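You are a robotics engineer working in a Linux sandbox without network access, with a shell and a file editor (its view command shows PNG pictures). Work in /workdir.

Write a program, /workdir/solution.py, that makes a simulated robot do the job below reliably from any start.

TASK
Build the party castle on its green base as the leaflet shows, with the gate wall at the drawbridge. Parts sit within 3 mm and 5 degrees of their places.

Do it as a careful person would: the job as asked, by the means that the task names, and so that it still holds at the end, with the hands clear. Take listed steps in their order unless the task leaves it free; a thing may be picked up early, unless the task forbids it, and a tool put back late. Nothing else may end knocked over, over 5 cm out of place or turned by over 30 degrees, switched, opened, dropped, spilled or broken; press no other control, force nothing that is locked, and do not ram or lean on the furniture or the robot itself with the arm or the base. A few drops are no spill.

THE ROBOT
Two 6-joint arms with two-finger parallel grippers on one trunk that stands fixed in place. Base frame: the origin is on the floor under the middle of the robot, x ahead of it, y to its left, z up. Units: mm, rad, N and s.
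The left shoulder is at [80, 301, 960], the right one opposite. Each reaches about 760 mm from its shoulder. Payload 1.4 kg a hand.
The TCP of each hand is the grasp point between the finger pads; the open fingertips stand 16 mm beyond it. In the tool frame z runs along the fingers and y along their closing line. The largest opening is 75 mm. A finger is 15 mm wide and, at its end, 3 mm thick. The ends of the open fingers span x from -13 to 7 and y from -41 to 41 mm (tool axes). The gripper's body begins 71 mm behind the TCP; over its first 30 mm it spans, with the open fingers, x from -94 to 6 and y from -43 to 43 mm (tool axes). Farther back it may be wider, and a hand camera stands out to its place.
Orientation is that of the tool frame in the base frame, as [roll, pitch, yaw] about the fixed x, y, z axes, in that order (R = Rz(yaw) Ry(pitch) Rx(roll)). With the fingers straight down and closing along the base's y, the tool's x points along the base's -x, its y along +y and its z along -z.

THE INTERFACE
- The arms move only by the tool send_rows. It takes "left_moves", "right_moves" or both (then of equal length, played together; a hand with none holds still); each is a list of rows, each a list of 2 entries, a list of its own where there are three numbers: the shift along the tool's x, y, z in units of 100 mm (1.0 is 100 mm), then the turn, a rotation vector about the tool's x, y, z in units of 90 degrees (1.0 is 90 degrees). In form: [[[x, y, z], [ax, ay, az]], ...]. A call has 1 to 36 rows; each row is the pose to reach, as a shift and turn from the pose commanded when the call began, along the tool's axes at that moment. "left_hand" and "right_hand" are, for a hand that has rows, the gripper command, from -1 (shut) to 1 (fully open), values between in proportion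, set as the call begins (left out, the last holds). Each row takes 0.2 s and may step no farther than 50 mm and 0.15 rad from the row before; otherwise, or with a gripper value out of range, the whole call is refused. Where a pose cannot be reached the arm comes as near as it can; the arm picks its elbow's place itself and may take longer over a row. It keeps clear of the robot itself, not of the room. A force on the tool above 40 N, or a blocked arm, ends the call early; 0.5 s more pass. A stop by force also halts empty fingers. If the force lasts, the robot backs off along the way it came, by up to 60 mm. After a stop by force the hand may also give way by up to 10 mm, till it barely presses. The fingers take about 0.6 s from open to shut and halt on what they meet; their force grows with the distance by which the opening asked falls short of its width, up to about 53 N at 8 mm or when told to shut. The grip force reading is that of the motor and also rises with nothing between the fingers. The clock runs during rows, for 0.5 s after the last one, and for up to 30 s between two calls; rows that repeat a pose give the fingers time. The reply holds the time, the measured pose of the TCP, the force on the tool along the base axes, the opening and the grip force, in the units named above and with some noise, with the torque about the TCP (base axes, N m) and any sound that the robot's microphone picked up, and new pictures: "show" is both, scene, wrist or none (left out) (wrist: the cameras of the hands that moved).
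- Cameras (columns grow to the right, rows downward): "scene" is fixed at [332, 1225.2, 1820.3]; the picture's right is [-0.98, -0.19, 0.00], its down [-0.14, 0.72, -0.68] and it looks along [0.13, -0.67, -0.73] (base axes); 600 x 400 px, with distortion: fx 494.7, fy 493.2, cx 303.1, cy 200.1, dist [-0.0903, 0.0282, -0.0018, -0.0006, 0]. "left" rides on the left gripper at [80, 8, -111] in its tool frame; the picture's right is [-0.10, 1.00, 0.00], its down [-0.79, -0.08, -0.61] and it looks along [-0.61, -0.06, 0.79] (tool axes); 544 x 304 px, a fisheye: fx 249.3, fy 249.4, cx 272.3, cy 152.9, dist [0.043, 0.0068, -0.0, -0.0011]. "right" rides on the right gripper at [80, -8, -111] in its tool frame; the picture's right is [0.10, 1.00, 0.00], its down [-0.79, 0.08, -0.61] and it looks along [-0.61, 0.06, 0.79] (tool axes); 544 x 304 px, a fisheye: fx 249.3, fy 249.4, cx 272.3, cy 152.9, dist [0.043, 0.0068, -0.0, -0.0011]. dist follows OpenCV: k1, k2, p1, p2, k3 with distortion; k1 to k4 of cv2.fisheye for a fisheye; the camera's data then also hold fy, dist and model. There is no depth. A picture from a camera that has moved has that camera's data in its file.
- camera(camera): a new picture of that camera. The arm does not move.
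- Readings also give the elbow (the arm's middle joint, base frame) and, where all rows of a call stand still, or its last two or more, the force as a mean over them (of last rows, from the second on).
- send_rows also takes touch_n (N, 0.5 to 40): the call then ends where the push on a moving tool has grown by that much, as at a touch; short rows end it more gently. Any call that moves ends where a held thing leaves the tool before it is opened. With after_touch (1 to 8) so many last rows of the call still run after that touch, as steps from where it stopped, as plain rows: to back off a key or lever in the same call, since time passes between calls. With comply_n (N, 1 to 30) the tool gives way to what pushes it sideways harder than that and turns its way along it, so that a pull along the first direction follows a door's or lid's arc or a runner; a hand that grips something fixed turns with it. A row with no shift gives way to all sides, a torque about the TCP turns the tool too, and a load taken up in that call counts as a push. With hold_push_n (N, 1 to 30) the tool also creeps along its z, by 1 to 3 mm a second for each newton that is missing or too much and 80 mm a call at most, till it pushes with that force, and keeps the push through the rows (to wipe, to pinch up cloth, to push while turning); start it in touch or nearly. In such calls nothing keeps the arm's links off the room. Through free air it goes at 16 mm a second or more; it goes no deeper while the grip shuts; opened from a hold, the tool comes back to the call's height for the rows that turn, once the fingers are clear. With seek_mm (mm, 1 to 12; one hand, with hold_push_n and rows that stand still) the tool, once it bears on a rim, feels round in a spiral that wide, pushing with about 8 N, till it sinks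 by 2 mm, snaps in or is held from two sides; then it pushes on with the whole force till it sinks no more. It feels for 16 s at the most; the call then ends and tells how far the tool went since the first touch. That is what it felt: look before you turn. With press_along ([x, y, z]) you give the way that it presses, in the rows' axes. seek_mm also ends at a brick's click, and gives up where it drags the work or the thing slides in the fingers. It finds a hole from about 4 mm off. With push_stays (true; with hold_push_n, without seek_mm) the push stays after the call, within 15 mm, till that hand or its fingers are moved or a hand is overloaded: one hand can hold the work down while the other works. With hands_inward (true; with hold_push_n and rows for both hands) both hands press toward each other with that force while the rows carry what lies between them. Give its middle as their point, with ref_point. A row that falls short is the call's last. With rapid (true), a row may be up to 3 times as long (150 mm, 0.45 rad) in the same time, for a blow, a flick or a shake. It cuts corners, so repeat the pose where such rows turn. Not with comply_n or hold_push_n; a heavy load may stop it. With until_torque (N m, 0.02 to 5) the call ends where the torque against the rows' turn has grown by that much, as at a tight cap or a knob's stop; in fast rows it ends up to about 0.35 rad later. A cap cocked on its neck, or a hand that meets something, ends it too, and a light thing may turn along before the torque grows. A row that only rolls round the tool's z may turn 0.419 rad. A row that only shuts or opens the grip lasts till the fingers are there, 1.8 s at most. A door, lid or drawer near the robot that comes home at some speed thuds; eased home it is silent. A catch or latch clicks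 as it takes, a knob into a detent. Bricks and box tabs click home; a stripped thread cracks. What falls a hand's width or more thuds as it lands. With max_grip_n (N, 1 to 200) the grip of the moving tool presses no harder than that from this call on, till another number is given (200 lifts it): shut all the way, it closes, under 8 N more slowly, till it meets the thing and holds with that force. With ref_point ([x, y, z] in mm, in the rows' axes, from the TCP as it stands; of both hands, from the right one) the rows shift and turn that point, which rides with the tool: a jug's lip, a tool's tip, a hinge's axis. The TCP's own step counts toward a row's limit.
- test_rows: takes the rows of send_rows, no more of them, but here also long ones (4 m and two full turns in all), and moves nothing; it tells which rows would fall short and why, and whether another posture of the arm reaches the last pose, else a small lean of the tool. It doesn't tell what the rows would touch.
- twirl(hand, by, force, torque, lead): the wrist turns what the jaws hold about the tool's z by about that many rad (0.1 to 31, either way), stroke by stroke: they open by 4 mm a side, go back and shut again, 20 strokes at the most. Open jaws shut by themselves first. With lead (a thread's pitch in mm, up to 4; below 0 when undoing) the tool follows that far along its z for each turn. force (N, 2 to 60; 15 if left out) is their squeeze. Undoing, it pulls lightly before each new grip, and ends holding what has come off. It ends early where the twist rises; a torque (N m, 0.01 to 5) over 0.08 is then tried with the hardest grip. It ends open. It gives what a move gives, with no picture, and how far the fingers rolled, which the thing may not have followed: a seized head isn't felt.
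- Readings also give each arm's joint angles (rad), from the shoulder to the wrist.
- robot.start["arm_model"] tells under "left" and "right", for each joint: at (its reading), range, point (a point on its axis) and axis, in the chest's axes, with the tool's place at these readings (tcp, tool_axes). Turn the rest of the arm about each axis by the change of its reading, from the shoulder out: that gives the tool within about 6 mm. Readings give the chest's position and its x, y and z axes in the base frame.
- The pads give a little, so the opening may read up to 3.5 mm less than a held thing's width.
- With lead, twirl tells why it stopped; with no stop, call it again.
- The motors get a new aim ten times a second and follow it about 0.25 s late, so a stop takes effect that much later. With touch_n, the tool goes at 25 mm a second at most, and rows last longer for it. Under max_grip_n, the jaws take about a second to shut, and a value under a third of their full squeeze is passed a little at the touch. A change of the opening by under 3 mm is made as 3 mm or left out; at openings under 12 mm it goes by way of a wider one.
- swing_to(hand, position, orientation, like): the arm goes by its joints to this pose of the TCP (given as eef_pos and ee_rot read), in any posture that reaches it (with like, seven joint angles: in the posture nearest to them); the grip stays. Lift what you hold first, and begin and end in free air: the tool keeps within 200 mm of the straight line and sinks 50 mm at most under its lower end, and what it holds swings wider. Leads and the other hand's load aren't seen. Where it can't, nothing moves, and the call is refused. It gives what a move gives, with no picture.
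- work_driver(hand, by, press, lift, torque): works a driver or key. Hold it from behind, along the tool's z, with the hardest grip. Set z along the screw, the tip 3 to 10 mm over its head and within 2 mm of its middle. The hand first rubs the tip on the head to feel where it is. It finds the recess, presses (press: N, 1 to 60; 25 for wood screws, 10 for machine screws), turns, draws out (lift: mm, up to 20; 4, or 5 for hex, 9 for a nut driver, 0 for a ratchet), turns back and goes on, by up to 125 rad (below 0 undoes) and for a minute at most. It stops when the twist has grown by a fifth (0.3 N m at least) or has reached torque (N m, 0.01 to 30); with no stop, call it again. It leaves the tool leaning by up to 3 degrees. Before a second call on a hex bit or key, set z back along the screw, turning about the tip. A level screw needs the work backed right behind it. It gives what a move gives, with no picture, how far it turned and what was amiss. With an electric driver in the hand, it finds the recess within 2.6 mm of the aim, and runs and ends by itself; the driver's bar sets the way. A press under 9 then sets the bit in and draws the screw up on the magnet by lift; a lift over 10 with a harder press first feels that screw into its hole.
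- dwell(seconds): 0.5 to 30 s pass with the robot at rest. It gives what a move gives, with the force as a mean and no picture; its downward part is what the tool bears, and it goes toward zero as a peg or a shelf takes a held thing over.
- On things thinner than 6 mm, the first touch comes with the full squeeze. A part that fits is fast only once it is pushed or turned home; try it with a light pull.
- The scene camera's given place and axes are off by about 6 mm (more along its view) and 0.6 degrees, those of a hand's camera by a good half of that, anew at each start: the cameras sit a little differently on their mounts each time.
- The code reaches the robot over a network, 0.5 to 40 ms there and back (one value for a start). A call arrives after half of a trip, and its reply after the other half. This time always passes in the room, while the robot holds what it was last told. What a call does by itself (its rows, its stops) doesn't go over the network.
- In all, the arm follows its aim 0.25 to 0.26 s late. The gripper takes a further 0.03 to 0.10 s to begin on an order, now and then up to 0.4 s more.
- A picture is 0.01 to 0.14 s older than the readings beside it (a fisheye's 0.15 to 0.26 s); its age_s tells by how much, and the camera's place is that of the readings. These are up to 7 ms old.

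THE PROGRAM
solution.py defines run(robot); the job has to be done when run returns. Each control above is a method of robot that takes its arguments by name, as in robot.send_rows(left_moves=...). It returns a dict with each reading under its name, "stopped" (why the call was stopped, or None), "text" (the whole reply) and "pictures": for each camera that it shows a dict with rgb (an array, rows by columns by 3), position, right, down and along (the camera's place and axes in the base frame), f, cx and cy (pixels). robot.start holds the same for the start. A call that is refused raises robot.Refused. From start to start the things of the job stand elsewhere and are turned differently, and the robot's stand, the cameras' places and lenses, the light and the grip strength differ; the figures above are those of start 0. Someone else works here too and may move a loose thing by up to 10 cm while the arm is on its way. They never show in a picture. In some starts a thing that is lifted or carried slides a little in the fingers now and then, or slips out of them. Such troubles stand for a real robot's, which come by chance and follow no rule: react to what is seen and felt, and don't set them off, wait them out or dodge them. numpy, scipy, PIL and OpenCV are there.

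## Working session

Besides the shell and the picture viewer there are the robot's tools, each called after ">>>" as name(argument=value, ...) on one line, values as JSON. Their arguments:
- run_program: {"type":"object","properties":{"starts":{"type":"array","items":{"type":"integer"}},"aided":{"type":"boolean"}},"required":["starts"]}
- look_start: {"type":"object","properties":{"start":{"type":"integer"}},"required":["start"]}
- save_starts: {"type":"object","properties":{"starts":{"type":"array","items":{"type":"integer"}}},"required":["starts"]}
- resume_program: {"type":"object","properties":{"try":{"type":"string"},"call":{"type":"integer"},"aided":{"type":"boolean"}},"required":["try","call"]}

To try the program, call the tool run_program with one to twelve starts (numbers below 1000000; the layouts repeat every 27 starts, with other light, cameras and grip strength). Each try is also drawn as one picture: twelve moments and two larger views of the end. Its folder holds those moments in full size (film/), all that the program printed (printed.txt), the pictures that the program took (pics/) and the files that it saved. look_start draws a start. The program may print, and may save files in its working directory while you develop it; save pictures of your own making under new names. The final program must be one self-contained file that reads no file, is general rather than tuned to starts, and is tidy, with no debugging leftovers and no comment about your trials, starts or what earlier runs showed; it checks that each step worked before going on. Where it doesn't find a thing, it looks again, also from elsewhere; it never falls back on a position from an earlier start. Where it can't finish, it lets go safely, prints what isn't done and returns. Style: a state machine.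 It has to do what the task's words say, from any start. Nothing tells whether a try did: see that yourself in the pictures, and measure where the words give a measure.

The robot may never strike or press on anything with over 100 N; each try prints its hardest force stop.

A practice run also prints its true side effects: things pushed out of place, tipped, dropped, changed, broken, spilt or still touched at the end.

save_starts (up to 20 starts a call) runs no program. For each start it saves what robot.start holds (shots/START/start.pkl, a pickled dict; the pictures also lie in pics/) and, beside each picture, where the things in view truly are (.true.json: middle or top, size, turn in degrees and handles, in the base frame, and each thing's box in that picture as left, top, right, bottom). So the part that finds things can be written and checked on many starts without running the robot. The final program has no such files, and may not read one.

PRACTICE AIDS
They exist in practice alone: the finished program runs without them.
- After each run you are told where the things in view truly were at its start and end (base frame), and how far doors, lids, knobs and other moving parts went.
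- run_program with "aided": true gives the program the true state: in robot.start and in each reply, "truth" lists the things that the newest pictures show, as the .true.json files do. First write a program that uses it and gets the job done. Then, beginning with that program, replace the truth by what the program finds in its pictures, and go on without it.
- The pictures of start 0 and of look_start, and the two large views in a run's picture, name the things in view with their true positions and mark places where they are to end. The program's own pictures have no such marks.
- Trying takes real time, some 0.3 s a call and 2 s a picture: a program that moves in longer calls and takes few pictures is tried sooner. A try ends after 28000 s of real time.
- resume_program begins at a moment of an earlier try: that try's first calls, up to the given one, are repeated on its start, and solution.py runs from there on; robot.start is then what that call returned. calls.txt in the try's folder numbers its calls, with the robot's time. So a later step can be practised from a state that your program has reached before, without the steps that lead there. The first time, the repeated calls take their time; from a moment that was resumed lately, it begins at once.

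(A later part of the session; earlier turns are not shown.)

```bash
cd /workdir; cat src/j_planning.py; ls runs/078_start1016 | head -80
```

```text
# ---------------------------------------------------------------- grasps and plans

SNUG = 3.5  # the least clearance of a hand at a grasp unless there is no other way, in mm
WIDE = 24.0  # the clearance that a hand likes to keep from the castle while it takes a part
BACK_OFF, LIFT, HOVER = 55.0, 34.0, 14.0
FLAG_DEPTH = 21.0

# A way to hold a part: the tool's pose and the point between the pads in the part's frame, the part's width there,
# how much wider the fingers are to open, how little it is liked, and by how much the width may turn out otherwise.
Grasp = collections.namedtuple("Grasp", "tool pinch width spare cost slack", defaults=[0.0])


def grasp(pinch, pad, axes, width, spare, cost):
    return Grasp(frame(pinch, axes) @ frame(np.negative(pad)), np.array(pinch, float), width, spare, cost)


def tower_grasps():
    return [grasp((0, 0, height), (-5, 0, 2), tool_axes(0.0, tilt * DEG), 2 * TOWER_HALF, 26,
                  min(((tilt - 20) / 40) ** 2, 5 + abs(tilt) / 60) + abs(72 - height) / 25)
            for height in (84, 72, 56, 42, 28) for tilt in np.arange(-150, 151, 7.5)]


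def wall_grasps(height):
    faces = [grasp((x, 0, height - depth), (-3, 0, 7), tool_axes(0.0, tilt * DEG), WALL_THICK, 26,
                   ((tilt - 20) / 40) ** 2 + abs(x) / 25 + (26 - depth) / 16)
             for depth in (13, 26) for x in (-42, -28, -14, 0, 14, 28, 42) for tilt in np.arange(-60, 91, 7.5)]
    flat = rotation(X * math.pi / 2)
    edges = [grasp((x, 0, height / 2), (6 * np.sign(tilt), 0, 14.5), flat @ tool_axes(0.0, tilt * DEG), height, 13, 8)
             for x in (-30, 30) for tilt in (-30, -15, 0, 15, 30, 45)]
    return faces + edges * (height < FULL_OPENING - 8)


def roof_grasps():
    return [grasp((0, 0, 2.5 + 6 * abs(math.cos(tilt)) + 8 * abs(math.sin(tilt))), (0, 0, 10), tool_axes(0.0, tilt),
                  2 * ROOF_RADIUS, 21, ((tilt / DEG - 15) / 40) ** 2) for tilt in np.arange(-150, 151, 7.5) * DEG]


def flag_grasps():
    """By the faces of the pennant; or, for a flag that lies flat, by its pole with a corner of the fingertips."""
    faces = [grasp((2, 0, 50), (-2, 0, 7), tool_axes(heading, tilt * DEG), 2 * POLE_RADIUS, 24, ((tilt - 20) / 40) ** 2)
             for heading in (0.0, math.pi) for tilt in np.arange(-45, 91, 7.5)]
    poles = [grasp((0, 0, 31), (side * (3.5 * math.cos(tilt) - 6), 0, 16 - 3.5 * math.sin(tilt)), tool_axes(heading, side * tilt),
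                   2 * POLE_RADIUS, spare, 29 - spare / 2) for spare in (18, 10)
             for heading in (-math.pi / 2, math.pi / 2) for side in (-1, 1) for tilt in np.arange(52.5, 91, 7.5) * DEG]
    return faces + poles


def skews(axis, most, step, price):
    """Turns by which the fingers may stand askew to a part, which then turns into line as they shut; with their costs."""
    return [(rotation(axis * sign * angle * DEG), price * (angle / most) ** 1.5 + 0.5, angle * DEG)
            for angle in np.arange(step, most + 1, step) for sign in (-1, 1)]


class Handling:
    """How a kind of part may be gripped and put down, and how exactly it has to be brought to its place."""

    def __init__(self, grasps, symmetry, askew, force, play, levers, rests, regrasp, makeshifts=()):
        """`levers` tell how many mm of the play a rad of lean and a rad of turn use up. `rests` are the leans and turns
        in which it may be set down, and `regrasp` is the cost of that. `makeshifts` are the ways to let it go before
        it is home, each as its lean, its turn, how far it still has to slide, and the cost of that."""
        self.grasps, self.force, self.play, self.rests, self.regrasp = grasps, force, play, rests, regrasp
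        self.sturdy = regrasp < 20  # whether it can be set down anywhere without risk
        self.weights = np.array([1, 1, 1, levers[0], levers[0], levers[1]])
        self.tools = np.array([each.tool for each in grasps])
        self.pinches = np.array([each.pinch for each in grasps])
        self.costs = np.array([each.cost for each in grasps])
        self.openings = np.array([each.width + each.spare for each in grasps])
        self.releases = np.minimum(self.openings, [each.width + 18 for each in grasps])
        self.symmetries = np.array([turn(Z, k * 2 * math.pi / symmetry) for k in range(symmetry)])
        self.skews = [(np.eye(3), 0.0, 0.0), *askew]
        self.makeshifts = [(0, 0, 0, 0.0), *makeshifts]


WALL_MAKESHIFTS = [(0, 0, short, short / 5) for short in (8, 16, 24, 32)] + [
    (sign * lean, 0, short, 5 + 1.5 * lean) for lean, short in ((3, 40), (6, 62), (9, 72)) for sign in (-1, 1)]
FLAG_MAKESHIFTS = [(sign * lean, 0, 0, 1 + lean / 2) for lean in (3, 6) for sign in (-1, 1)] + [
    (0, sign * angle, 0, 6 + angle / 8) for angle in (20, 40, 60) for sign in (-1, 1)] + [
    (0, angle, 9, 30 + abs(angle) / 8) for angle in sorted(range(-150, 181, 30), key=abs)]
TOWER_SKEWS = skews(Z, 24, 12, 3) + skews(X, 30, 10, 4)
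TOWER_SKEWS += [(first @ second, 4 + cost + more, max(angle, other)) for first, cost, angle in skews(Z, 24, 12, 3)
                for second, more, other in skews(X, 30, 15, 4)]
RACK_PLAY = 5 * DEG  # a wall that is taken more askew than this wedges in its rack
WALL_SKEWS = [(twist, cost + (30 if angle > RACK_PLAY else 4), angle) for twist, cost, angle in skews(X, 24, 4, 14)]
SHORT_GRIPS = [(0, 0.0), (12, 3.0)]  # how far the fingers may stop short on a tower, and the cost of that
UPRIGHT = [(0, yaw) for yaw in range(0, 360, 45)]
ROOF_HANDLING = Handling(roof_grasps(), 24, [], 25, 0.8, (15, 0), UPRIGHT[:1], 12)
HANDLING = {
    "tower": Handling(tower_grasps(), 4, TOWER_SKEWS, 30, 0.55, (14, 22),
                      [(0, yaw) for yaw in (0, 30, 60)] + [(90, yaw) for yaw in range(0, 360, 30)], 12),
    "wall": Handling(wall_grasps(WALL_HEIGHT), 2, WALL_SKEWS, 25, 0.7, (28, 53), UPRIGHT[:4], 60, WALL_MAKESHIFTS),
    "gate": Handling(wall_grasps(GATE_HEIGHT), 2, WALL_SKEWS, 25, 0.7, (28, 53), UPRIGHT[:4], 60, WALL_MAKESHIFTS),
    "blue roof": ROOF_HANDLING, "purple roof": ROOF_HANDLING,
    "flag": Handling(flag_grasps(), 1, skews(Z, 56, 8, 5), 20, 0.6, (12, 7), UPRIGHT, np.inf, FLAG_MAKESHIFTS),
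}


class Slot:
    """A place in the castle: the part's pose in the base's frame, how far above that it enters its socket,
    grooves or hole, and the places whose parts hold it."""

    def __init__(self, name, kind, pose, depth, supports=()):
        self.name, self.kind, self.pose, self.depth, self.supports = name, kind, pose, depth, supports


CORNERS = ("front left", "front right", "back right", "back left")
TOWER_TOP = TOWER_HEIGHT - SOCKET_DEPTH
TOWERS = [Slot(f"{name} tower", "tower", standing(x, y, -SOCKET_DEPTH), SOCKET_DEPTH) for name, (x, y) in zip(CORNERS, SOCKETS)]
WALLS = [Slot(name, kind, standing(*np.add(SOCKETS[i - 1], SOCKETS[i]) / 2, 0, (i + 1) % 2 * math.pi / 2), TOWER_TOP,
              (TOWERS[i - 1], TOWERS[i]))
         for i, (name, kind) in enumerate([("left wall", "wall"), ("gate", "gate"), ("right wall", "wall"), ("back wall", "wall")])]
ROOFS = [Slot(f"{name} roof", f"{colour} roof", shifted(tower.pose, Z * TOWER_HEIGHT), PEG_HEIGHT, (tower,))
         for name, tower, colour in zip(CORNERS, TOWERS, ("purple", "blue", "purple", "blue"))]
FLAGS = [Slot(f"{name} flag", "flag", shifted(roof.pose, Z * (ROOF_HEIGHT - FLAG_DEPTH)), FLAG_DEPTH, (roof,))
         for name, roof in zip(CORNERS, ROOFS)]
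STEPS = [TOWERS, [WALLS[0], *WALLS[2:]], [WALLS[1]], ROOFS, FLAGS]

# A way to let go of a part: its pose then, the heights above that to come down through, and the cost.
Way = collections.namedtuple("Way", "pose rises cost")


def slot_ways(base, slot):
    for lean, twist, short, cost in HANDLING[slot.kind].makeshifts:
        mouth = base.pose @ slot.pose @ standing(0, 0, slot.depth, twist * DEG)
        top = slot.depth - short + HOVER
        yield Way(mouth @ turn(X, lean * DEG) @ frame(Z * (short - slot.depth)),
                  np.linspace(top, 0, math.ceil(top / 30), endpoint=False), cost)


def backed_off(tools, distance):
    """Tool poses drawn away from a part, half upward and half back along the fingers."""
    poses = np.array(tools)
    poses[..., :3, 3] += distance * unit(Z - poses[..., :3, 2])
    return poses


def berth(arm, castle, tools, opening):
    """How far the hand keeps from the parts of the castle on its way down to each tool pose, up to WIDE."""
    space = Space(arm, castle, opening)
    return np.min([space.hand_clearance(backed_off(tools, distance), castle, WIDE) for distance in (0, 25, BACK_OFF)], 0)


def ease(arm, bodies, tools, opening, rises, daring=False, castle=()):
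    """The cost of coming to each tool pose, of leaving it, and of rising from it by the given heights; inf if it can't.
    With `daring`, the last margins are given up. The parts in `castle` are given a wide berth where that can be done."""
    costs, index = np.full(len(tools), np.inf), np.arange(len(tools))
    moves = [lambda poses: poses, lambda poses: backed_off(poses, BACK_OFF), lambda poses: backed_off(poses, 20)]
    moves += [functools.partial(shifted, shift=Z * rise) for rise in rises]
    postures, slack = [], np.full(len(tools), 1.0)
    for move in moves:
        joints = np.full((len(tools), 6), np.nan)
        joints[index] = arm.calibration.backward(move(tools[index]))
        slack[index] = np.minimum(slack[index], arm.calibration.leeway(joints[index]))
        index = index[slack[index] > (-0.05 if daring else -0.02)]
        postures.append(joints)
    space, room = Space(arm, bodies + arm.other.bodies(arm.other.parked), opening), np.full(len(tools), 12.0)
    for joints in postures:
        if len(index):
            room[index] = np.minimum(room[index], space.clearance(joints[index], 12.0))
            index = index[room[index] >= (-2.0 if daring else 1.0)]
    costs[index] = (4 * ((12 - room) / 8.5) ** 2 + 10 * np.maximum(0, SNUG - room)
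                    + 3 * np.maximum(0, 1 - slack / 0.3) ** 2 + 800 * np.maximum(0, -slack))[index]
    costs[index] += ((WIDE - berth(arm, castle, tools[index], opening)) / 8) ** 2
    elbows = np.min(postures, 0)[index, 2]
    costs[index] += 12 * np.maximum(0, 1 - (elbows - LOWEST[2]) / 0.3) ** 2  # a nearly straight arm is hard to steer
    return costs


class Options:
    """For each arm and each grasp of a part, the cheapest way found to have the hand there."""

    def __init__(self, handling, castle=()):
        self.handling, self.castle = handling, castle
        self.costs = np.full((2, len(handling.grasps)), np.inf)
        self.details = {}

    def offer(self, arms, bodies, pose, tools, openings, rises, cost, skew=0.0):
        """Tries tool poses, given in the part's frame, and keeps those that are cheaper than what is known."""
        poses = pose @ self.handling.symmetries
        for (side, arm), opening in itertools.product(enumerate(arms), np.unique(openings)):
            grasps = np.flatnonzero((openings == opening) & (self.costs[side] > cost))
            if len(grasps):
                tried = (poses[:, None] @ tools[grasps]).reshape(-1, 4, 4)
                costs = cost + ease(arm, bodies, tried, opening, rises, castle=self.castle).reshape(len(poses), -1)
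                for index, best, least in zip(grasps, costs.argmin(0), costs.min(0)):
                    if least < self.costs[side, index]:
                        self.costs[side, index] = least
                        self.details[side, index] = Take(arm, self.handling.grasps[index], poses[best], tools[index],
                                                         opening, max(rises), skew)


# How a part is taken: `pose` is the one of its equivalent poses that `tool` is given in.
Take = collections.namedtuple("Take", "arm grasp pose tool opening lift skew")


def pick_options(arms, bodies, castle, part, lift):
    """The ways to take a part where it is."""
    handling = HANDLING[part.kind]
    options = Options(handling, castle)
    for (short, price), (twist, cost, angle) in itertools.product(SHORT_GRIPS[:1 + (part.kind == "tower")], handling.skews):
        tools = handling.tools @ frame(-Z * short)
        tools[:, :3, :3] = twist @ tools[:, :3, :3]
        tools[:, :3, 3] = handling.pinches + (tools[:, :3, 3] - handling.pinches) @ twist.T
        openings = np.minimum(handling.openings + 6 * round(9 * math.sin(angle)), FULL_OPENING)
        options.offer(arms, bodies + [part], part.pose, tools, openings, [lift], cost + price, angle)
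    return options


def put_options(arms, bodies, kind, ways):
    """The ways to let go of a part; where it then rests freely, they are also ways to take it up again."""
    handling = HANDLING[kind]
    options = Options(handling)
    for way in ways:
        options.offer(arms, bodies, way.pose, handling.tools, handling.releases, way.rises, way.cost)
    return options


def cheapest(first, second):
    """The cost of the best grasp that suits both, and how it is taken."""
    total = first.costs + second.costs + 2 * first.handling.costs
    return total.min(), first.details.get(np.unravel_index(total.argmin(), total.shape))


def best_way(arm, bodies, ways):
    """The best way to let go of what an arm holds, with the one of the equivalent poses that suits it; or None."""
    handling, ways = HANDLING[arm.load.kind], list(ways)
    poses = np.array([way.pose for way in ways])[:, None] @ handling.symmetries
    costs = np.array([way.cost + ease(arm, bodies, own @ inverse(arm.hold), arm.release, way.rises, daring=True)
                      for way, own in zip(ways, poses)])
    way, symmetry = np.unravel_index(costs.argmin(), costs.shape)
    return ways[way]._replace(pose=poses[way, symmetry]) if np.isfinite(costs.min()) else None


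def rough_take(arms, bodies, part, rests, rank):
    """A way to pinch a part from above however it lies, and the one of some poses to put it down in: the best plan
    if `rank` is 0, or else one so far down the list. None if there is none."""
    axes = np.array([tool_axes(heading * DEG, tilt * DEG) for heading in range(0, 360, 10) for tilt in range(0, 65, 4)])
    spans = part.corners @ axes[:, :, 1].T
    ends, widths = part.corners[[spans.argmin(0), spans.argmax(0)], :], np.ptp(spans, axis=0)
    tools = np.array([frame(pinch, own) @ frame(-Z * 12) for pinch, own in zip(ends.mean(0), axes)])
    moved = (np.array(rests)[:, None] @ inverse(part.pose) @ tools).reshape(-1, 4, 4)
    costs = np.array([norm(ends[1] - ends[0]) - widths + ease(arm, bodies + [part], tools, FULL_OPENING, [LIFT])
                      + ease(arm, bodies, moved, FULL_OPENING, [LIFT]).reshape(len(rests), -1) for arm in arms])
    count = np.isfinite(costs.min(1)).sum()
    if not count:
        return None
    side, best = np.unravel_index(np.argsort(costs.min(1), None)[rank % count], (len(arms), len(tools)))
    tool = inverse(part.pose) @ tools[best]
    pinch = Grasp(tool, apply(tool, Z * 12), widths[best], FULL_OPENING - widths[best], 0.0, 14.0)
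    return Take(arms[side], pinch, part.pose, tool, FULL_OPENING, LIFT, 0.0), rests[costs[side, :, best].argmin()]


FLAG_SKIN = np.vstack([solid.skin(1.5)[0] for solid in SHAPES["flag"].solids])


def flag_offsets(tools, pose, twist):
    """How far each point of a flag lies from the middle of the fingers, toward the one that would turn it back by `twist`,
    for each tool pose; NaN for points that the pads would pass by."""
    x, y, z = np.moveaxis((apply(pose, FLAG_SKIN) - tools[:, None, :3, 3]) @ tools[:, :3, :3], -1, 0)
    sides = np.sign(twist * tools[:, :3, 1] @ pose[:3, 1])
    return np.where((z < 16) & (x < 6) & (x > -6 - 0.88 * (16 - z)), sides[:, None] * y, np.nan)


def touching(tool, pose, twist):
    """The opening at which a finger meets a flag."""
    return 2 * np.fmax.reduce(flag_offsets(tool[None], pose, twist)[0])


def way_to_turn(arms, bodies, flag, twist, rank):
    """A place for a hand to turn a flag back by `twist` with one finger, while the other stays clear: the best one
    if `rank` is 0, or else one so far down the list. None if there is none."""
    goal = flag.pose @ turn(Z, -twist)
    tools = np.array([goal @ frame((radius, 0, FLAG_HEIGHT - PENNANT_HEIGHT / 2), tool_axes(heading * DEG, tilt * DEG)) @ frame(-Z * 7)
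                      for radius in (20, 26) for tilt in range(-45, 91, 15) for skew in range(-60, 61, 10)
                      for heading in (skew, skew + 180)])
    offsets = flag_offsets(tools, goal, twist)
    front, back = np.fmax.reduce(offsets, 1), np.fmin.reduce(offsets, 1)
    levers = np.where(offsets > front[:, None] - 1.5, FLAG_SKIN[:, 0], np.inf).min(1)
    squareness = tools[:, :3, 1] @ goal[:3, 1]
    tools[:, :3, 3] += (np.sign(twist * squareness) * ((front + back) / 2 - 8))[:, None] * tools[:, :3, 1]
    end, start, beyond = (np.fmax.reduce(flag_offsets(tools, goal @ turn(Z, angle), twist), 1)
                          for angle in (0, twist, twist + math.copysign(12 * DEG, twist)))
    usable = (levers > 10) & (end < start) & (start < FULL_OPENING / 2 - 5) & (beyond > start + 1.5)
    tools, costs = tools[usable], (80 / levers + 3 / squareness ** 2 + 2 * tools[:, 2, 2])[usable]
    costs = np.array([costs + ease(arm, bodies + [flag], tools, FULL_OPENING, []) + ease(arm, bodies, tools, 18, []) for arm in arms])
    count = np.isfinite(costs).sum()
    if not count:
        return None
    side, best = np.unravel_index(np.argsort(costs, None)[rank % count], costs.shape)
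    return Take(arms[side], None, goal, inverse(goal) @ tools[best], FULL_OPENING, 0.0, 0.0)


def ranked_jobs(now, later):
    """Pairs of a slot and a part, best first, from their costs at present and once the other slots are filled."""
    slots, parts = (list(dict.fromkeys(pair[k] for pair in now)) for k in (0, 1))

    def total(pair):
        others = [slot for slot in slots if slot is not pair[0]]
        spare = [part for part in parts if part is not pair[1]] + [None] * (len(slots) - len(parts))
        return 1.05 * now[pair] + min(sum(later.get(other, 1000) for other in zip(others, order))
                                      for order in itertools.permutations(spare))

    return sorted(now, key=total)


def rough_cost(pick, put):
    """The cost of taking a part to a slot, with a guess at that of setting it down on the way, or of changing hands."""
    picks, puts = np.minimum(pick.costs.min(1), 60), np.minimum(put.costs.min(1), 60)
    return min(cheapest(pick, put)[0], 2.5 * min(pick.handling.regrasp, 100) + min((picks + puts).min(), 25 + picks.min() + puts.min()))


def squared(hold, grasp):
    """A part's pose in the tool frame once the fingers have turned it into line and pushed it to their middle."""
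    pinch, normal = apply(hold, grasp.pinch), hold[:3, :3] @ grasp.tool[:3, 1]
    twist = unit(cross(normal, Y)) * math.acos(min(1.0, normal[1]))
    return frame(pinch * [1, 0, 1], rotation(twist) @ hold[:3, :3]) @ frame(-grasp.pinch)


def nearest_like(pose, kind, other):
    """Of the poses in which a part looks the same, the one nearest to another."""
    return min(pose @ HANDLING[kind].symmetries, key=lambda each: norm(difference(each, other)[3:]))
calls.txt
ck_119.pkl
ck_214.pkl
ck_217.pkl
ck_245.pkl
ck_265.pkl
ck_299.pkl
ck_320.pkl
ck_345.pkl
ck_367.pkl
ck_373.pkl
ck_392.pkl
ck_398.pkl
ck_417.pkl
ck_446.pkl
ck_463.pkl
ck_488.pkl
ck_505.pkl
ck_557.pkl
ck_578.pkl
ck_597.pkl
ck_617.pkl
ck_639.pkl
ck_660.pkl
ck_664.pkl
ck_667.pkl
ck_683.pkl
ck_693.pkl
ck_713.pkl
ck_735.pkl
ck_749.pkl
ck_777.pkl
ck_785.pkl
ck_794.pkl
ck_814.pkl
ck_836.pkl
ck_847.pkl
ck_854.pkl
ck_98.pkl
end.pkl
film
film.png
fits.pkl
log.txt
pics
printed.txt
solution.py
```

View /workdir/runs/078_start1016/film.png

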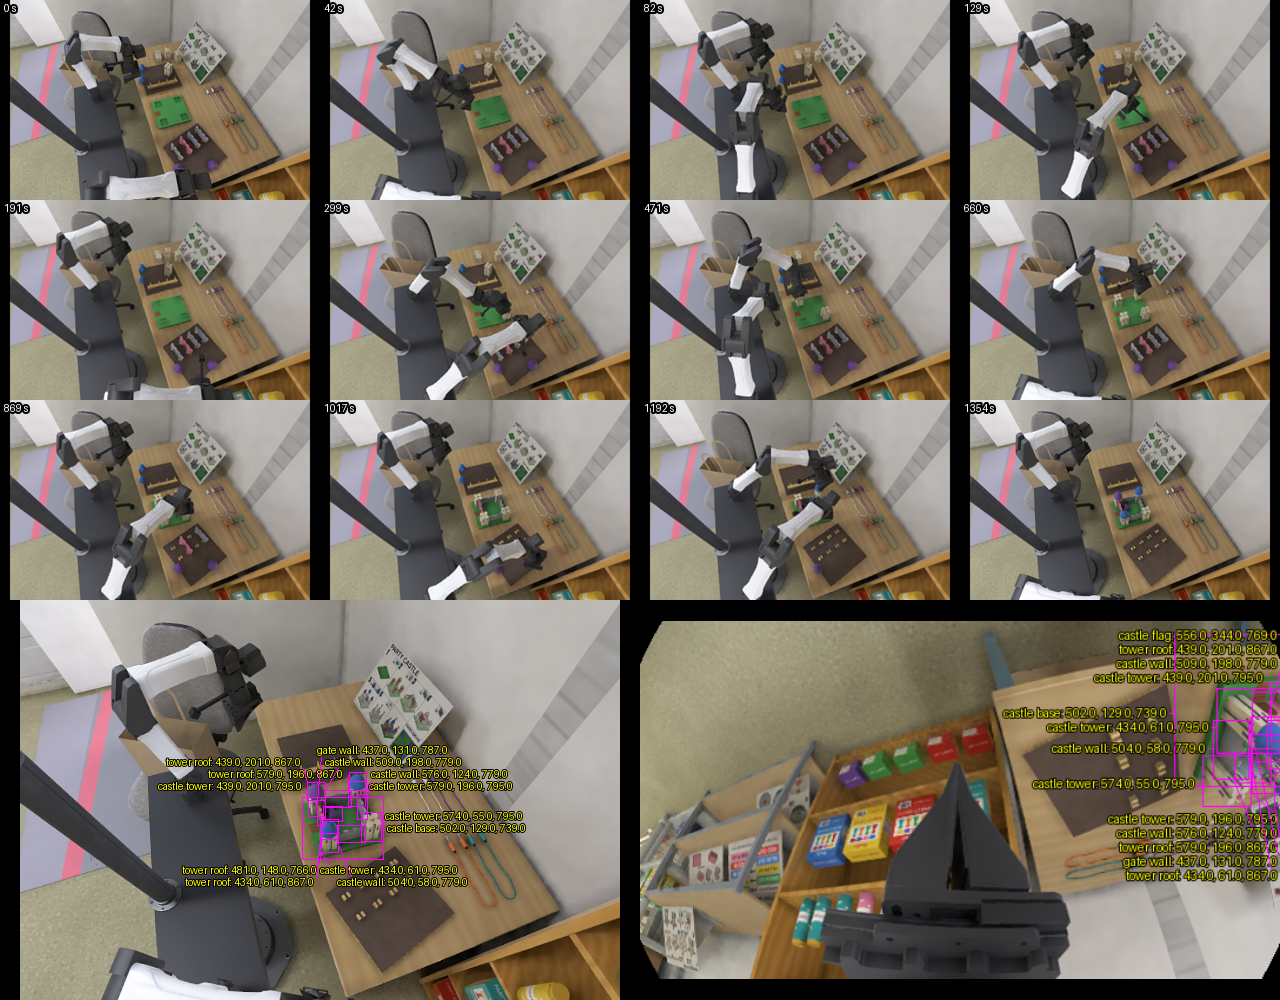

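```bash
cd /workdir; sed -n 655,670p runs/078_start1016/calls.txt | cut -c1-260; cat dev/t113.py; cat src/y_workshop.py
```

```text
655 1009.0 s send_rows
656 1010.1 s send_rows
657 1011.5 s send_rows
658 1014.8 s send_rows
659 1016.6 s send_rows
660 1017.7 s send_rows
661 1022.1 s send_rows
662 1022.8 s send_rows
663 1028.1 s send_rows
664 1028.1 s camera
665 1029.5 s send_rows
666 1031.0 s send_rows
667 1033.2 s send_rows
668 1037.9 s send_rows
669 1038.6 s swing_to
670 1043.0 s send_rows
exec(open('solution.py').read())
b=take('runs/076_start1008/ck_894.pkl')
b.part=f=[p for p in b.loose() if p.kind=='flag'][0]
for i in range(3):
    t=time.time(); r=b.moving_plan()
    if r:
        k,rest=r; T=k.pose@k.tool; print(k.arm.side,T[:3].round(2).tolist(),k.grasp.width,k.grasp.pinch,rest[:3].round(2).tolist(),time.time()-t)
    else: print(None,time.time()-t)


# ---------------------------------------------------------------- the robot at its table

KIT = collections.Counter(slot.kind for step in STEPS for slot in step)
LOW = Body(np.eye(4), Shape([box((170, 1500), (-1500, 1500), (600, 852))]))  # where things not yet seen may stand
FAR = Body(np.eye(4), Shape([box((560, 1500), (-1500, 1500), (600, 1500))]))
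ASIDE = Body(np.eye(4), Shape([box((-500, 250), (690, 1500), (600, 1090))]))  # where a chair may stand before the table
# The wall behind the table and the furniture beyond its right end, in the frame of the rack.
BEYOND = Shape([box((450, 1500), (-1500, 1500), (-100, 800)), box((170, 1500), (-1500, -242), (-100, 800))])
SURVEY = [(260, 300), (260, 560), (440, 600), (450, 330), (640, 590), (650, 360), (560, 470), (330, 440),
          (270, -180), (280, -400), (460, -420), (460, -200), (650, -350), (620, -160), (370, -300)]
FAINT = 0.45  # the least share of its edges that a thing has to show to count as found
CAMERA_DOUBT = spread(3, 0.7)
HOLD_DOUBT, SLIDE_DOUBT = spread([1.5, 0.3, 1.5], [0.6, 2.5, 0.6]), spread([3, 0.5, 3], [1.2, 5, 1.2])
FLAG_HOLD_DOUBT = spread([1.5, 0.8, 1.5], [1.0, 2.5, 2.0])  # a flag can turn on its pole between the pads
IN_PLACE = spread([0.5, 0.5, 0.3], [0.6, 0.6, 1.5])
FLAG_LEAN = frame(Z * FLAG_DEPTH / 2) @ turn(Y, 3.4 * DEG) @ frame(-Z * FLAG_DEPTH / 2)  # its pennant tips it in its hole


def turned_weight(weight, pose):
    """A weight matrix given along a pose's axes, along the outer axes."""
    axes = np.kron(np.eye(2), pose[:3, :3])
    return axes @ weight @ axes.T


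class Workshop:
    """Both arms, what is known of the things round them, and the moves and looks that every step is made of."""

    def __init__(self, robot):
        self.arms = [Arm(robot, side) for side in SIDES]
        self.arms[0].other, self.arms[1].other = self.arms[::-1]
        self.chance = np.random.default_rng(0)
        self.base = None
        self.parts = []
        self.placed = {}  # the part in each slot that is filled
        self.fixtures = []
        self.fences = [LOW, FAR, ASIDE]

    # ---- what is where

    def things(self):
        held = [arm.load for arm in self.arms]
        return [thing for thing in [self.base, *self.parts] if thing and thing not in held]

    def free_arms(self):
        return [arm for arm in self.arms if not arm.load]

    def loose(self):
        return [part for part in self.things()[1:] if part not in self.placed.values()]

    def missing(self):
        return KIT - collections.Counter(part.kind for part in self.parts)

    def obstacles(self, without=None):
        lowered = [Body(shifted(fixture.pose, -Z * TOUCH), fixture.shape) for fixture in self.fixtures]
        return [TABLE_TOP, *self.fences, *lowered, *(thing for thing in self.things() if thing is not without)]

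    def fence_in(self):
        """Fences off the room round the table, as what has been found on it shows where that stands."""
        fixtures = {fixture.kind: fixture.pose for fixture in self.fixtures}
        edge = min(body.corners[:, 1].min() for body in self.things() + self.fixtures)
        front = min(body.corners[:, 0].min() for body in [self.base, *self.fixtures]) - 80
        rack = fixtures.get("rack", standing(390, edge + 215, TABLE))
        self.fences = [Body(standing(*rack[:3, 3], wrap(yaw_of(rack), math.pi)), BEYOND), Body(frame(X * (front - 250)), ASIDE.shape)]
        if "leaflet" not in fixtures:
            self.fences.append(Body(frame(X * 120), FAR.shape))

    def ground(self, points, margin=0.0):
        """The height of the table, board or base under each point; with a margin, points near an edge count as beyond it."""
        heights = np.full(len(points), TABLE)
        for body in [self.base, *(fixture for fixture in self.fixtures if fixture.kind in HOLDERS)]:
            half = body.shape.solids[0].corners.max(0)[:2]
            inside = (abs(apply(inverse(body.pose), points)[:, :2]) < half - margin).all(1)
            heights[inside] = BASE_TOP if body is self.base else TABLE + BOARD_HEIGHT
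        return heights

    def straighten(self, part):
        """Takes the small errors out of a loose part's pose that show in how it rests."""
        axes, doubt = ((part.pose @ inverse(FLAG_LEAN))[:3, :3], 12) if part.kind == "flag" else (part.pose[:3, :3], 5)
        nearest = axes[:, abs(axes[2]).argmax()] * np.sign(axes[2, abs(axes[2]).argmax()])
        if nearest[2] > math.cos(doubt * DEG):
            middle = np.mean(LOOKS[part.kind].corners, 0)
            part.pose = nudge(part.pose @ frame(middle), np.concatenate([np.zeros(3), cross(nearest, Z)])) @ frame(-middle)
        corners = part.corners
        part.pose = shifted(part.pose, Z * np.clip((self.ground(corners, 5) - corners[:, 2]).max(), 0, 6))

    def seat(self, slot):
        """Where a part has to go, as the parts that are to hold it stand."""
        pose = self.base.pose @ slot.pose
        if not slot.supports:
            return pose
        mouth, spots, moved = pose[:3, 3] + Z * slot.depth, [], []
        for support in slot.supports:
            due = self.base.pose @ support.pose
            spots.append(mouth + 0.73 * (due[:3, 3] - mouth) * [1, 1, 0])
            moved.append(apply(self.placed[support].pose @ inverse(due), spots[-1]))
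        twist = cross(unit(spots[-1] - spots[0]), unit(moved[-1] - moved[0])) * Z
        return nudge(pose, np.concatenate([np.mean(moved, 0) - np.mean(spots, 0), twist]))

    def blocked(self, slot, part):
        """Whether another loose part is in a part's way into a slot."""
        skin = apply(self.seat(slot), part_balls(part.shape)[..., :3].reshape(-1, 3))
        return any(other.distance(skin + Z * rise).min() < 0 for other in self.loose() if other is not part for rise in (0, slot.depth))

    def free_rests(self, part, rests=None):
        """Poses in which a part could be set down on flat, free spots, the roomiest spot first.
        `rests` are ways for it to rest on the level z = 0, if not the usual ones."""
        rests = rests or [turn(Z, yaw * DEG) @ resting(part.kind, lean) for lean, yaw in HANDLING[part.kind].rests]
        grid = np.array(list(itertools.product(np.arange(200.0, 640, 15), np.arange(-480.0, 640, 15), [TABLE])))
        outline = ConvexHull(np.vstack([body.corners for body in self.fixtures + self.things()])[:, :2]).equations
        grid = grid[(grid[:, :2] @ outline[:, :2].T + outline[:, 2]).max(1) < -40]
        grid[:, 2] = self.ground(grid)
        flat = np.all([self.ground(grid + offset) == grid[:, 2] for offset in circle(42, 0, 12)], 0)
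        grid = grid[flat & (grid[:, 2] < BASE_TOP)]
        room = np.min([body.distance(grid + Z * 16) for body in self.things() + self.fences if body is not part]
                      + [np.where(height > 12, np.inf, height) for height in (body.distance(grid + Z * 16) + 6 for body in self.fixtures)], 0)
        merit = np.minimum(room, 110) - 0.25 * np.min([abs(norm((grid - hub(sign))[:, :2]) - 390) for sign in SIDES.values()], 0)
        merit[room < 48] = -np.inf
        while len(grid) and np.isfinite(merit.max()):
            spot = grid[merit.argmax()]
            merit[norm(grid - spot) < 60] = -np.inf
            poses = [shifted(rest, spot - apply(rest, part.shape.centre) * [1, 1, 0]) for rest in rests]
            skin = part_balls(part.shape)[..., :3].reshape(-1, 3)
            yield [pose for pose in poses if min(body.distance(apply(pose, skin) + Z * 10).min()
                                                 for body in self.obstacles(part)) > 9]

    # ---- moving

    def space(self, arm, more=()):
        """Everything that an arm has to keep clear of as things stand."""
        other = arm.other.bodies() + ([arm.other.load] if arm.other.load else [])
        return Space(arm, [*self.obstacles(), *other, *more], arm.opening, arm.load and Body(arm.hold, arm.load.shape))

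    def try_move(self, arm, posture):
        """Takes an arm to a posture, if that is within its reach and there is a free way."""
        if arm.calibration.leeway(posture) < -0.1:
            return False
        if arm.adrift:
            arm.synchronise()
        found = route(self.space(arm), arm.joints, posture, self.chance)
        if found:
            arm.follow(found[0], np.clip(10 + found[1], 14, 44))
            arm.adrift |= (abs(arm.aim - arm.read) > 3 * DRAG).any()
        return bool(found)

    def move(self, arm, posture):
        if not self.try_move(arm, posture):
            raise Trouble(f"no free way for the {arm.side} arm")

    def rise(self, arm):
        """Lifts a hand straight up, as far as it needs to come free with what it holds."""
        tools, postures = arm.within_reach(shifted(arm.tool, Z * 128))
        best = self.space(arm).clearance(postures, 9.0).argmax()
        if best:
            arm.line(tools[best], 12)

    def back_off(self, arm):
        """Draws the fingers away from a part, half upward and half back; at the limit of its reach, in the way that is left."""
        tool = arm.tool
        goals = [backed_off(tool, BACK_OFF), shifted(tool, Z * BACK_OFF), tool @ frame(-Z * BACK_OFF)]
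        tools = max((arm.within_reach(goal)[0] for goal in goals), key=lambda tools: min(len(tools), 10))
        if len(tools) > 1:
            arm.line(tools[-1], 14)

    def park(self, arm):
        """Takes an arm to its place at the side; if it is hemmed in, the other arm gives way first."""
        if stride(arm.parked, arm.joints) > 30:
            if not self.try_move(arm, arm.parked):
                self.rise(arm)
                self.try_move(arm.other, arm.other.parked)
                self.move(arm, arm.parked)
            arm.synchronise()

    # ---- looking

    def vantages(self, arm, points, distances, cost, more=()):
        """Free postures that have the points in the picture, in the order of cost(postures, eyes)."""
        postures, eyes = lookouts(arm, np.mean(points, 0), *distances, self.chance)
        space, order, room = self.space(arm, more), np.argsort(cost(postures, eyes)), ROOMY + 20 * bool(more)
        for first in range(0, len(order), 40):
            batch = postures[order[first:first + 40]]
            for posture in batch[space.clearance(batch, room) >= room]:
                if arm.camera(posture).unhidden(points, () if more else arm.other.bodies()).mean() > 0.85:
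                    yield posture

    def look_from(self, arm, postures):
        """A picture from the first of some postures that the arm can get to, in a list; or an empty list."""
        for posture in itertools.islice(postures, 3):
            if self.try_move(arm, posture):
                return [arm.look()]
        return []

    def look_down(self, arm, spot, radius, distances):
        """A picture of a spot from as steeply above as the arm conveniently can."""
        return self.look_from(arm, self.vantages(arm, np.add(circle(radius, 0, 8), spot), distances, lambda postures, eyes: (
            0.25 * stride(postures, arm.joints) + 400 * np.arccos(unit(eyes - spot)[:, 2]))))

    def find_base(self):
        for (x, y), arm in itertools.product([(440, 55), (520, 150), (360, -50), (400, 200), (520, -80)], self.free_arms()):
            views = self.look_down(arm, (x, y, BASE_TOP), 150, (400, 470))
            pose = spot_base(views[0]) if views else None
            self.park(arm)
            if pose is not None:
                return pose
        return None

    def base_views(self, arm, count):
        """Pictures of the base and what stands on it, from postures as unlike one another as can be."""
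        taken, views = [arm.joints], []
        top = max(thing.corners[:, 2].max() for thing in [self.base, *self.placed.values()]) - BASE_TOP
        rim = apply(self.base.pose, circle(90, 0.3 * top, 8) + circle(90, top, 8))
        for _ in range(count):
            views += self.look_from(arm, self.vantages(arm, rim, np.add((170, 380), top / 2), lambda postures, eyes: (
                0.2 * stride(postures, taken[-1]) - np.min([stride(postures, earlier) for earlier in taken], 0))))
            taken.append(arm.joints)
        self.park(arm)
        return views

    def flag_views(self, arm, flag):
        """Pictures slantwise onto either face of a flag's pennant, which show best where that points."""
        middle, views = apply(flag.pose, (14, 0, FLAG_HEIGHT - 14)), []

        def awkwardness(side, postures, eyes):
            ahead, aside, up = (unit(eyes - middle) @ flag.pose[:3, :3]).T
            return 0.1 * stride(postures, arm.joints) + 600 * abs(aside - side / 2) + 200 * np.maximum(0, -ahead) - 100 * up

        self.park(arm.other)
        for side in (-1, 1):
            views += self.look_from(arm, self.vantages(arm, np.add(circle(45, 0, 8), middle), (170, 270),
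                                                       functools.partial(awkwardness, side)))
        return views

    def calibrate(self):
        """Finds where each camera sits from its view of the fingers, and each arm's errors from views of the base.
        Returns the pictures, if enough of them agree."""
        views = []
        for arm in self.arms:
            own = self.base_views(arm, 12)
            first, fingers = own[0], Body(np.eye(4), hand_shape(round(arm.opening)))
            screens = first.screens
            for view in own:
                view.pose, view.screens, view.gripper = arm.given_mount, [], Body(frame((0, 0, -1000)), fingers.shape)
            fit(own[:8], [fingers], [Belief(first, spread(3, 0.35))]
                + [Belief(view, spread(0.001, 0.001), np.eye(4), first) for view in own[1:8]], reaches=(12, 8, 4, 2, 1.5))
            arm.calibration.mount = first.pose
            for view in own:
                view.screens, view.gripper = screens, arm.gripper()
            views += own
        for reaches in ((25, 15, 8, 4, 2, 1.5), (12, 8, 4, 2, 1.5), (8, 4, 2, 1.5)):
            fixes = []
            for view in views:
                view.pose = view.arm.calibration.camera(view.read, view.strain)
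                sightings, covariances = fit([view], [self.base], [Belief(view, spread(15, 4))], reaches=reaches)
                count, share = agreement(sightings, self.base)
                if count > 150 and share > 0.7:
                    fixes.append(base_fix(view.arm.calibration, view, self.base, covariances[view]))
            if not fixes:
                return []
            misses = calibrate([arm.calibration for arm in self.arms], fixes, self.base)
        for view in views:
            view.pose = view.arm.calibration.camera(view.read, view.strain)
        agreed = [sum(miss < 8 for fix, miss in zip(fixes, misses) if fix.calibration is arm.calibration) for arm in self.arms]
        return views if min(agreed) >= 7 else []

    def survey(self, spots):
        """Pictures of spots on the table, each by the arm on its side."""
        views = []
        for arm in self.arms:
            own = [(x, y, TABLE + 40) for x, y in spots if (y - 40) * arm.sign > 0]
            if own:
                self.park(arm.other)
                if arm.opening > 3:  # the fingers may still stand round something
                    self.park(arm)
                arm.grip(0, 1, max_grip_n=10)
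            for spot in own:
                views += self.look_down(arm, spot, 80, (270, 400))
        return views

    def recognise(self, views):
        """Adds the parts and fixtures that are not yet known and that the pictures show: first the parts that show clearly."""
        kinds = ("leaflet", "gate", "rack", "wall", "blue roof", "purple roof", "tower", "flag", "stand")
        for least, kind in itertools.product((0.62, FAINT), kinds):
            known = self.things() + self.fixtures
            if kind in FIXTURES and not any(fixture.kind == kind for fixture in self.fixtures):
                self.fixtures += search(kind, 1, views, known, FAINT)
            elif self.missing()[kind]:
                self.parts += search(kind, self.missing()[kind], views, known, least)
        for part in self.loose():
            self.straighten(part)

    def confirm(self, thing, views, belief, reaches=(16, 10, 5, 2.5, 1.5), least=0.3):
        """Fits a thing to pictures, as the last of them has it. It keeps its pose if it is not there, or (None) if
        they can't tell."""
        before, earlier = thing.pose, [copy.copy(view) for view in views[:-1]]
        beliefs = [belief] + [Belief(view, spread(1.5, 0.3)) for view in earlier]
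        sightings = fit(earlier + views[-1:], [thing], beliefs, self.things() + self.fixtures, reaches)[0]
        verdict = shown(sightings[-1:], thing, least)
        if not verdict:
            thing.pose = before
        return verdict

    def best_fit(self, part, starts, views, weight, enough):
        """Puts a part where it fits the pictures best: where it is thought to be, or else near one of some other poses.
        Returns the share of its edges that are found there; the search ends where that is `enough`."""
        fits, expected = [], part.pose
        for part.pose in [expected, *starts]:
            sightings = fit(views, [part], [Belief(part, weight)], self.things(), (8, 4, 2, 1.5))[0]
            count, total = sum(each.agreeing() for each in sightings), sum(len(each.points) for each in sightings)
            surprise = 10 * bool(fits) + np.minimum(20, norm(difference(part.pose, expected).reshape(2, 3)) / (1, DEG)).sum()
            fits.append((1.8 * count - 0.8 * total - surprise, part.pose, count / max(1, total)))
            if agreement(sightings[-1:], part)[1] > enough:
                break
        _, part.pose, share = max(fits, key=lambda entry: entry[0])
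        return share

    def find_slide(self, arm, views):
        """Looks for the held part wherever it may have slid to since it was taken."""
        tool = arm.load.pose @ inverse(arm.hold)
        closing, pads = tool[:3, 1], tool @ frame(Z * 6)
        starts = [shifted(pads @ turn(Y, angle * DEG) @ frame(-Z * 6) @ arm.first_hold, distance * (closing * closing[2] - Z))
                  for angle in (0, -10, 10, -20, 20) for distance in (0, 7, -7, 14, 21, 28, 35, 42)]
        self.best_fit(arm.load, starts, views, turned_weight(SLIDE_DOUBT, tool), 0.72)

    def find_twist(self, slot, flag, views):
        """Looks for a flag in its roof whichever way its pennant may point, and notes how it stands."""
        seat = self.seat(slot)
        flag.pose, *starts = (standing(*seat[:3, 3], yaw_of(flag.pose) + angle * DEG) @ FLAG_LEAN
                              for angle in sorted(range(-180, 180, 12), key=abs))
        share = self.best_fit(flag, starts, views, spread(0.7, [1.5, 1.5, 6]), 0.85)
        flag.stance = inverse(self.base.pose) @ flag.pose
        return share

    def gone(self, view):
        """The loose things that a picture should show and doesn't."""
        absent = []
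        for part in self.loose() + [self.base] * (not self.placed):
            pose, middle = part.pose, np.mean(LOOKS[part.kind].corners, 0)
            if norm(part.centre - view.pose[:3, 3]) < 420 and view.shows(part.corners).mean() > 0.6:
                verdict = self.confirm(part, [view], Belief(part, spread(5, 4)))
                if verdict is False or norm(apply(part.pose, middle) - apply(pose, middle)) > 14:
                    absent.append(part)
                part.pose = pose
        return absent

    def castle_beliefs(self, views):
        """What is known of the cameras, the base and the parts on it before they are fitted to pictures."""
        base = self.base
        return ([Belief(view, CAMERA_DOUBT) for view in views] + [Belief(base, spread([2, 2, 0.05], [0.05, 0.05, 0.7]))]
                + [Belief(part, IN_PLACE, part.stance, base) for part in self.placed.values()])

    def fit_castle(self, views, part=None, belief=None):
        """Fits the cameras and the castle to pictures, and then a part too if its belief is given; returns the sightings."""
        built, beliefs = [self.base, *self.placed.values()], self.castle_beliefs(views)
        others = [*self.things(), *self.fixtures, *([part] if part else [])]
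        if belief:
            return fit(views, built + [part], beliefs + [belief], others, (6, 3, 2, 1.5))[0]
        return fit(views, built, beliefs, others, (16, 8, 4, 2))[0]

    def check_castle(self, views, part=None):
        """Fits the cameras and the castle to pictures; returns the pieces of it that they should show and don't."""
        sightings = self.fit_castle(views, part)
        unsure = [(slot, flag) for slot, flag in self.placed.items() if slot in FLAGS and shown(sightings, flag) is False]
        for slot, flag in unsure:
            self.find_twist(slot, flag, views)
        if unsure:
            sightings = self.fit_castle(views, part)
        return [body for body in [self.base, *self.placed.values()] if shown(sightings, body) is False]
```

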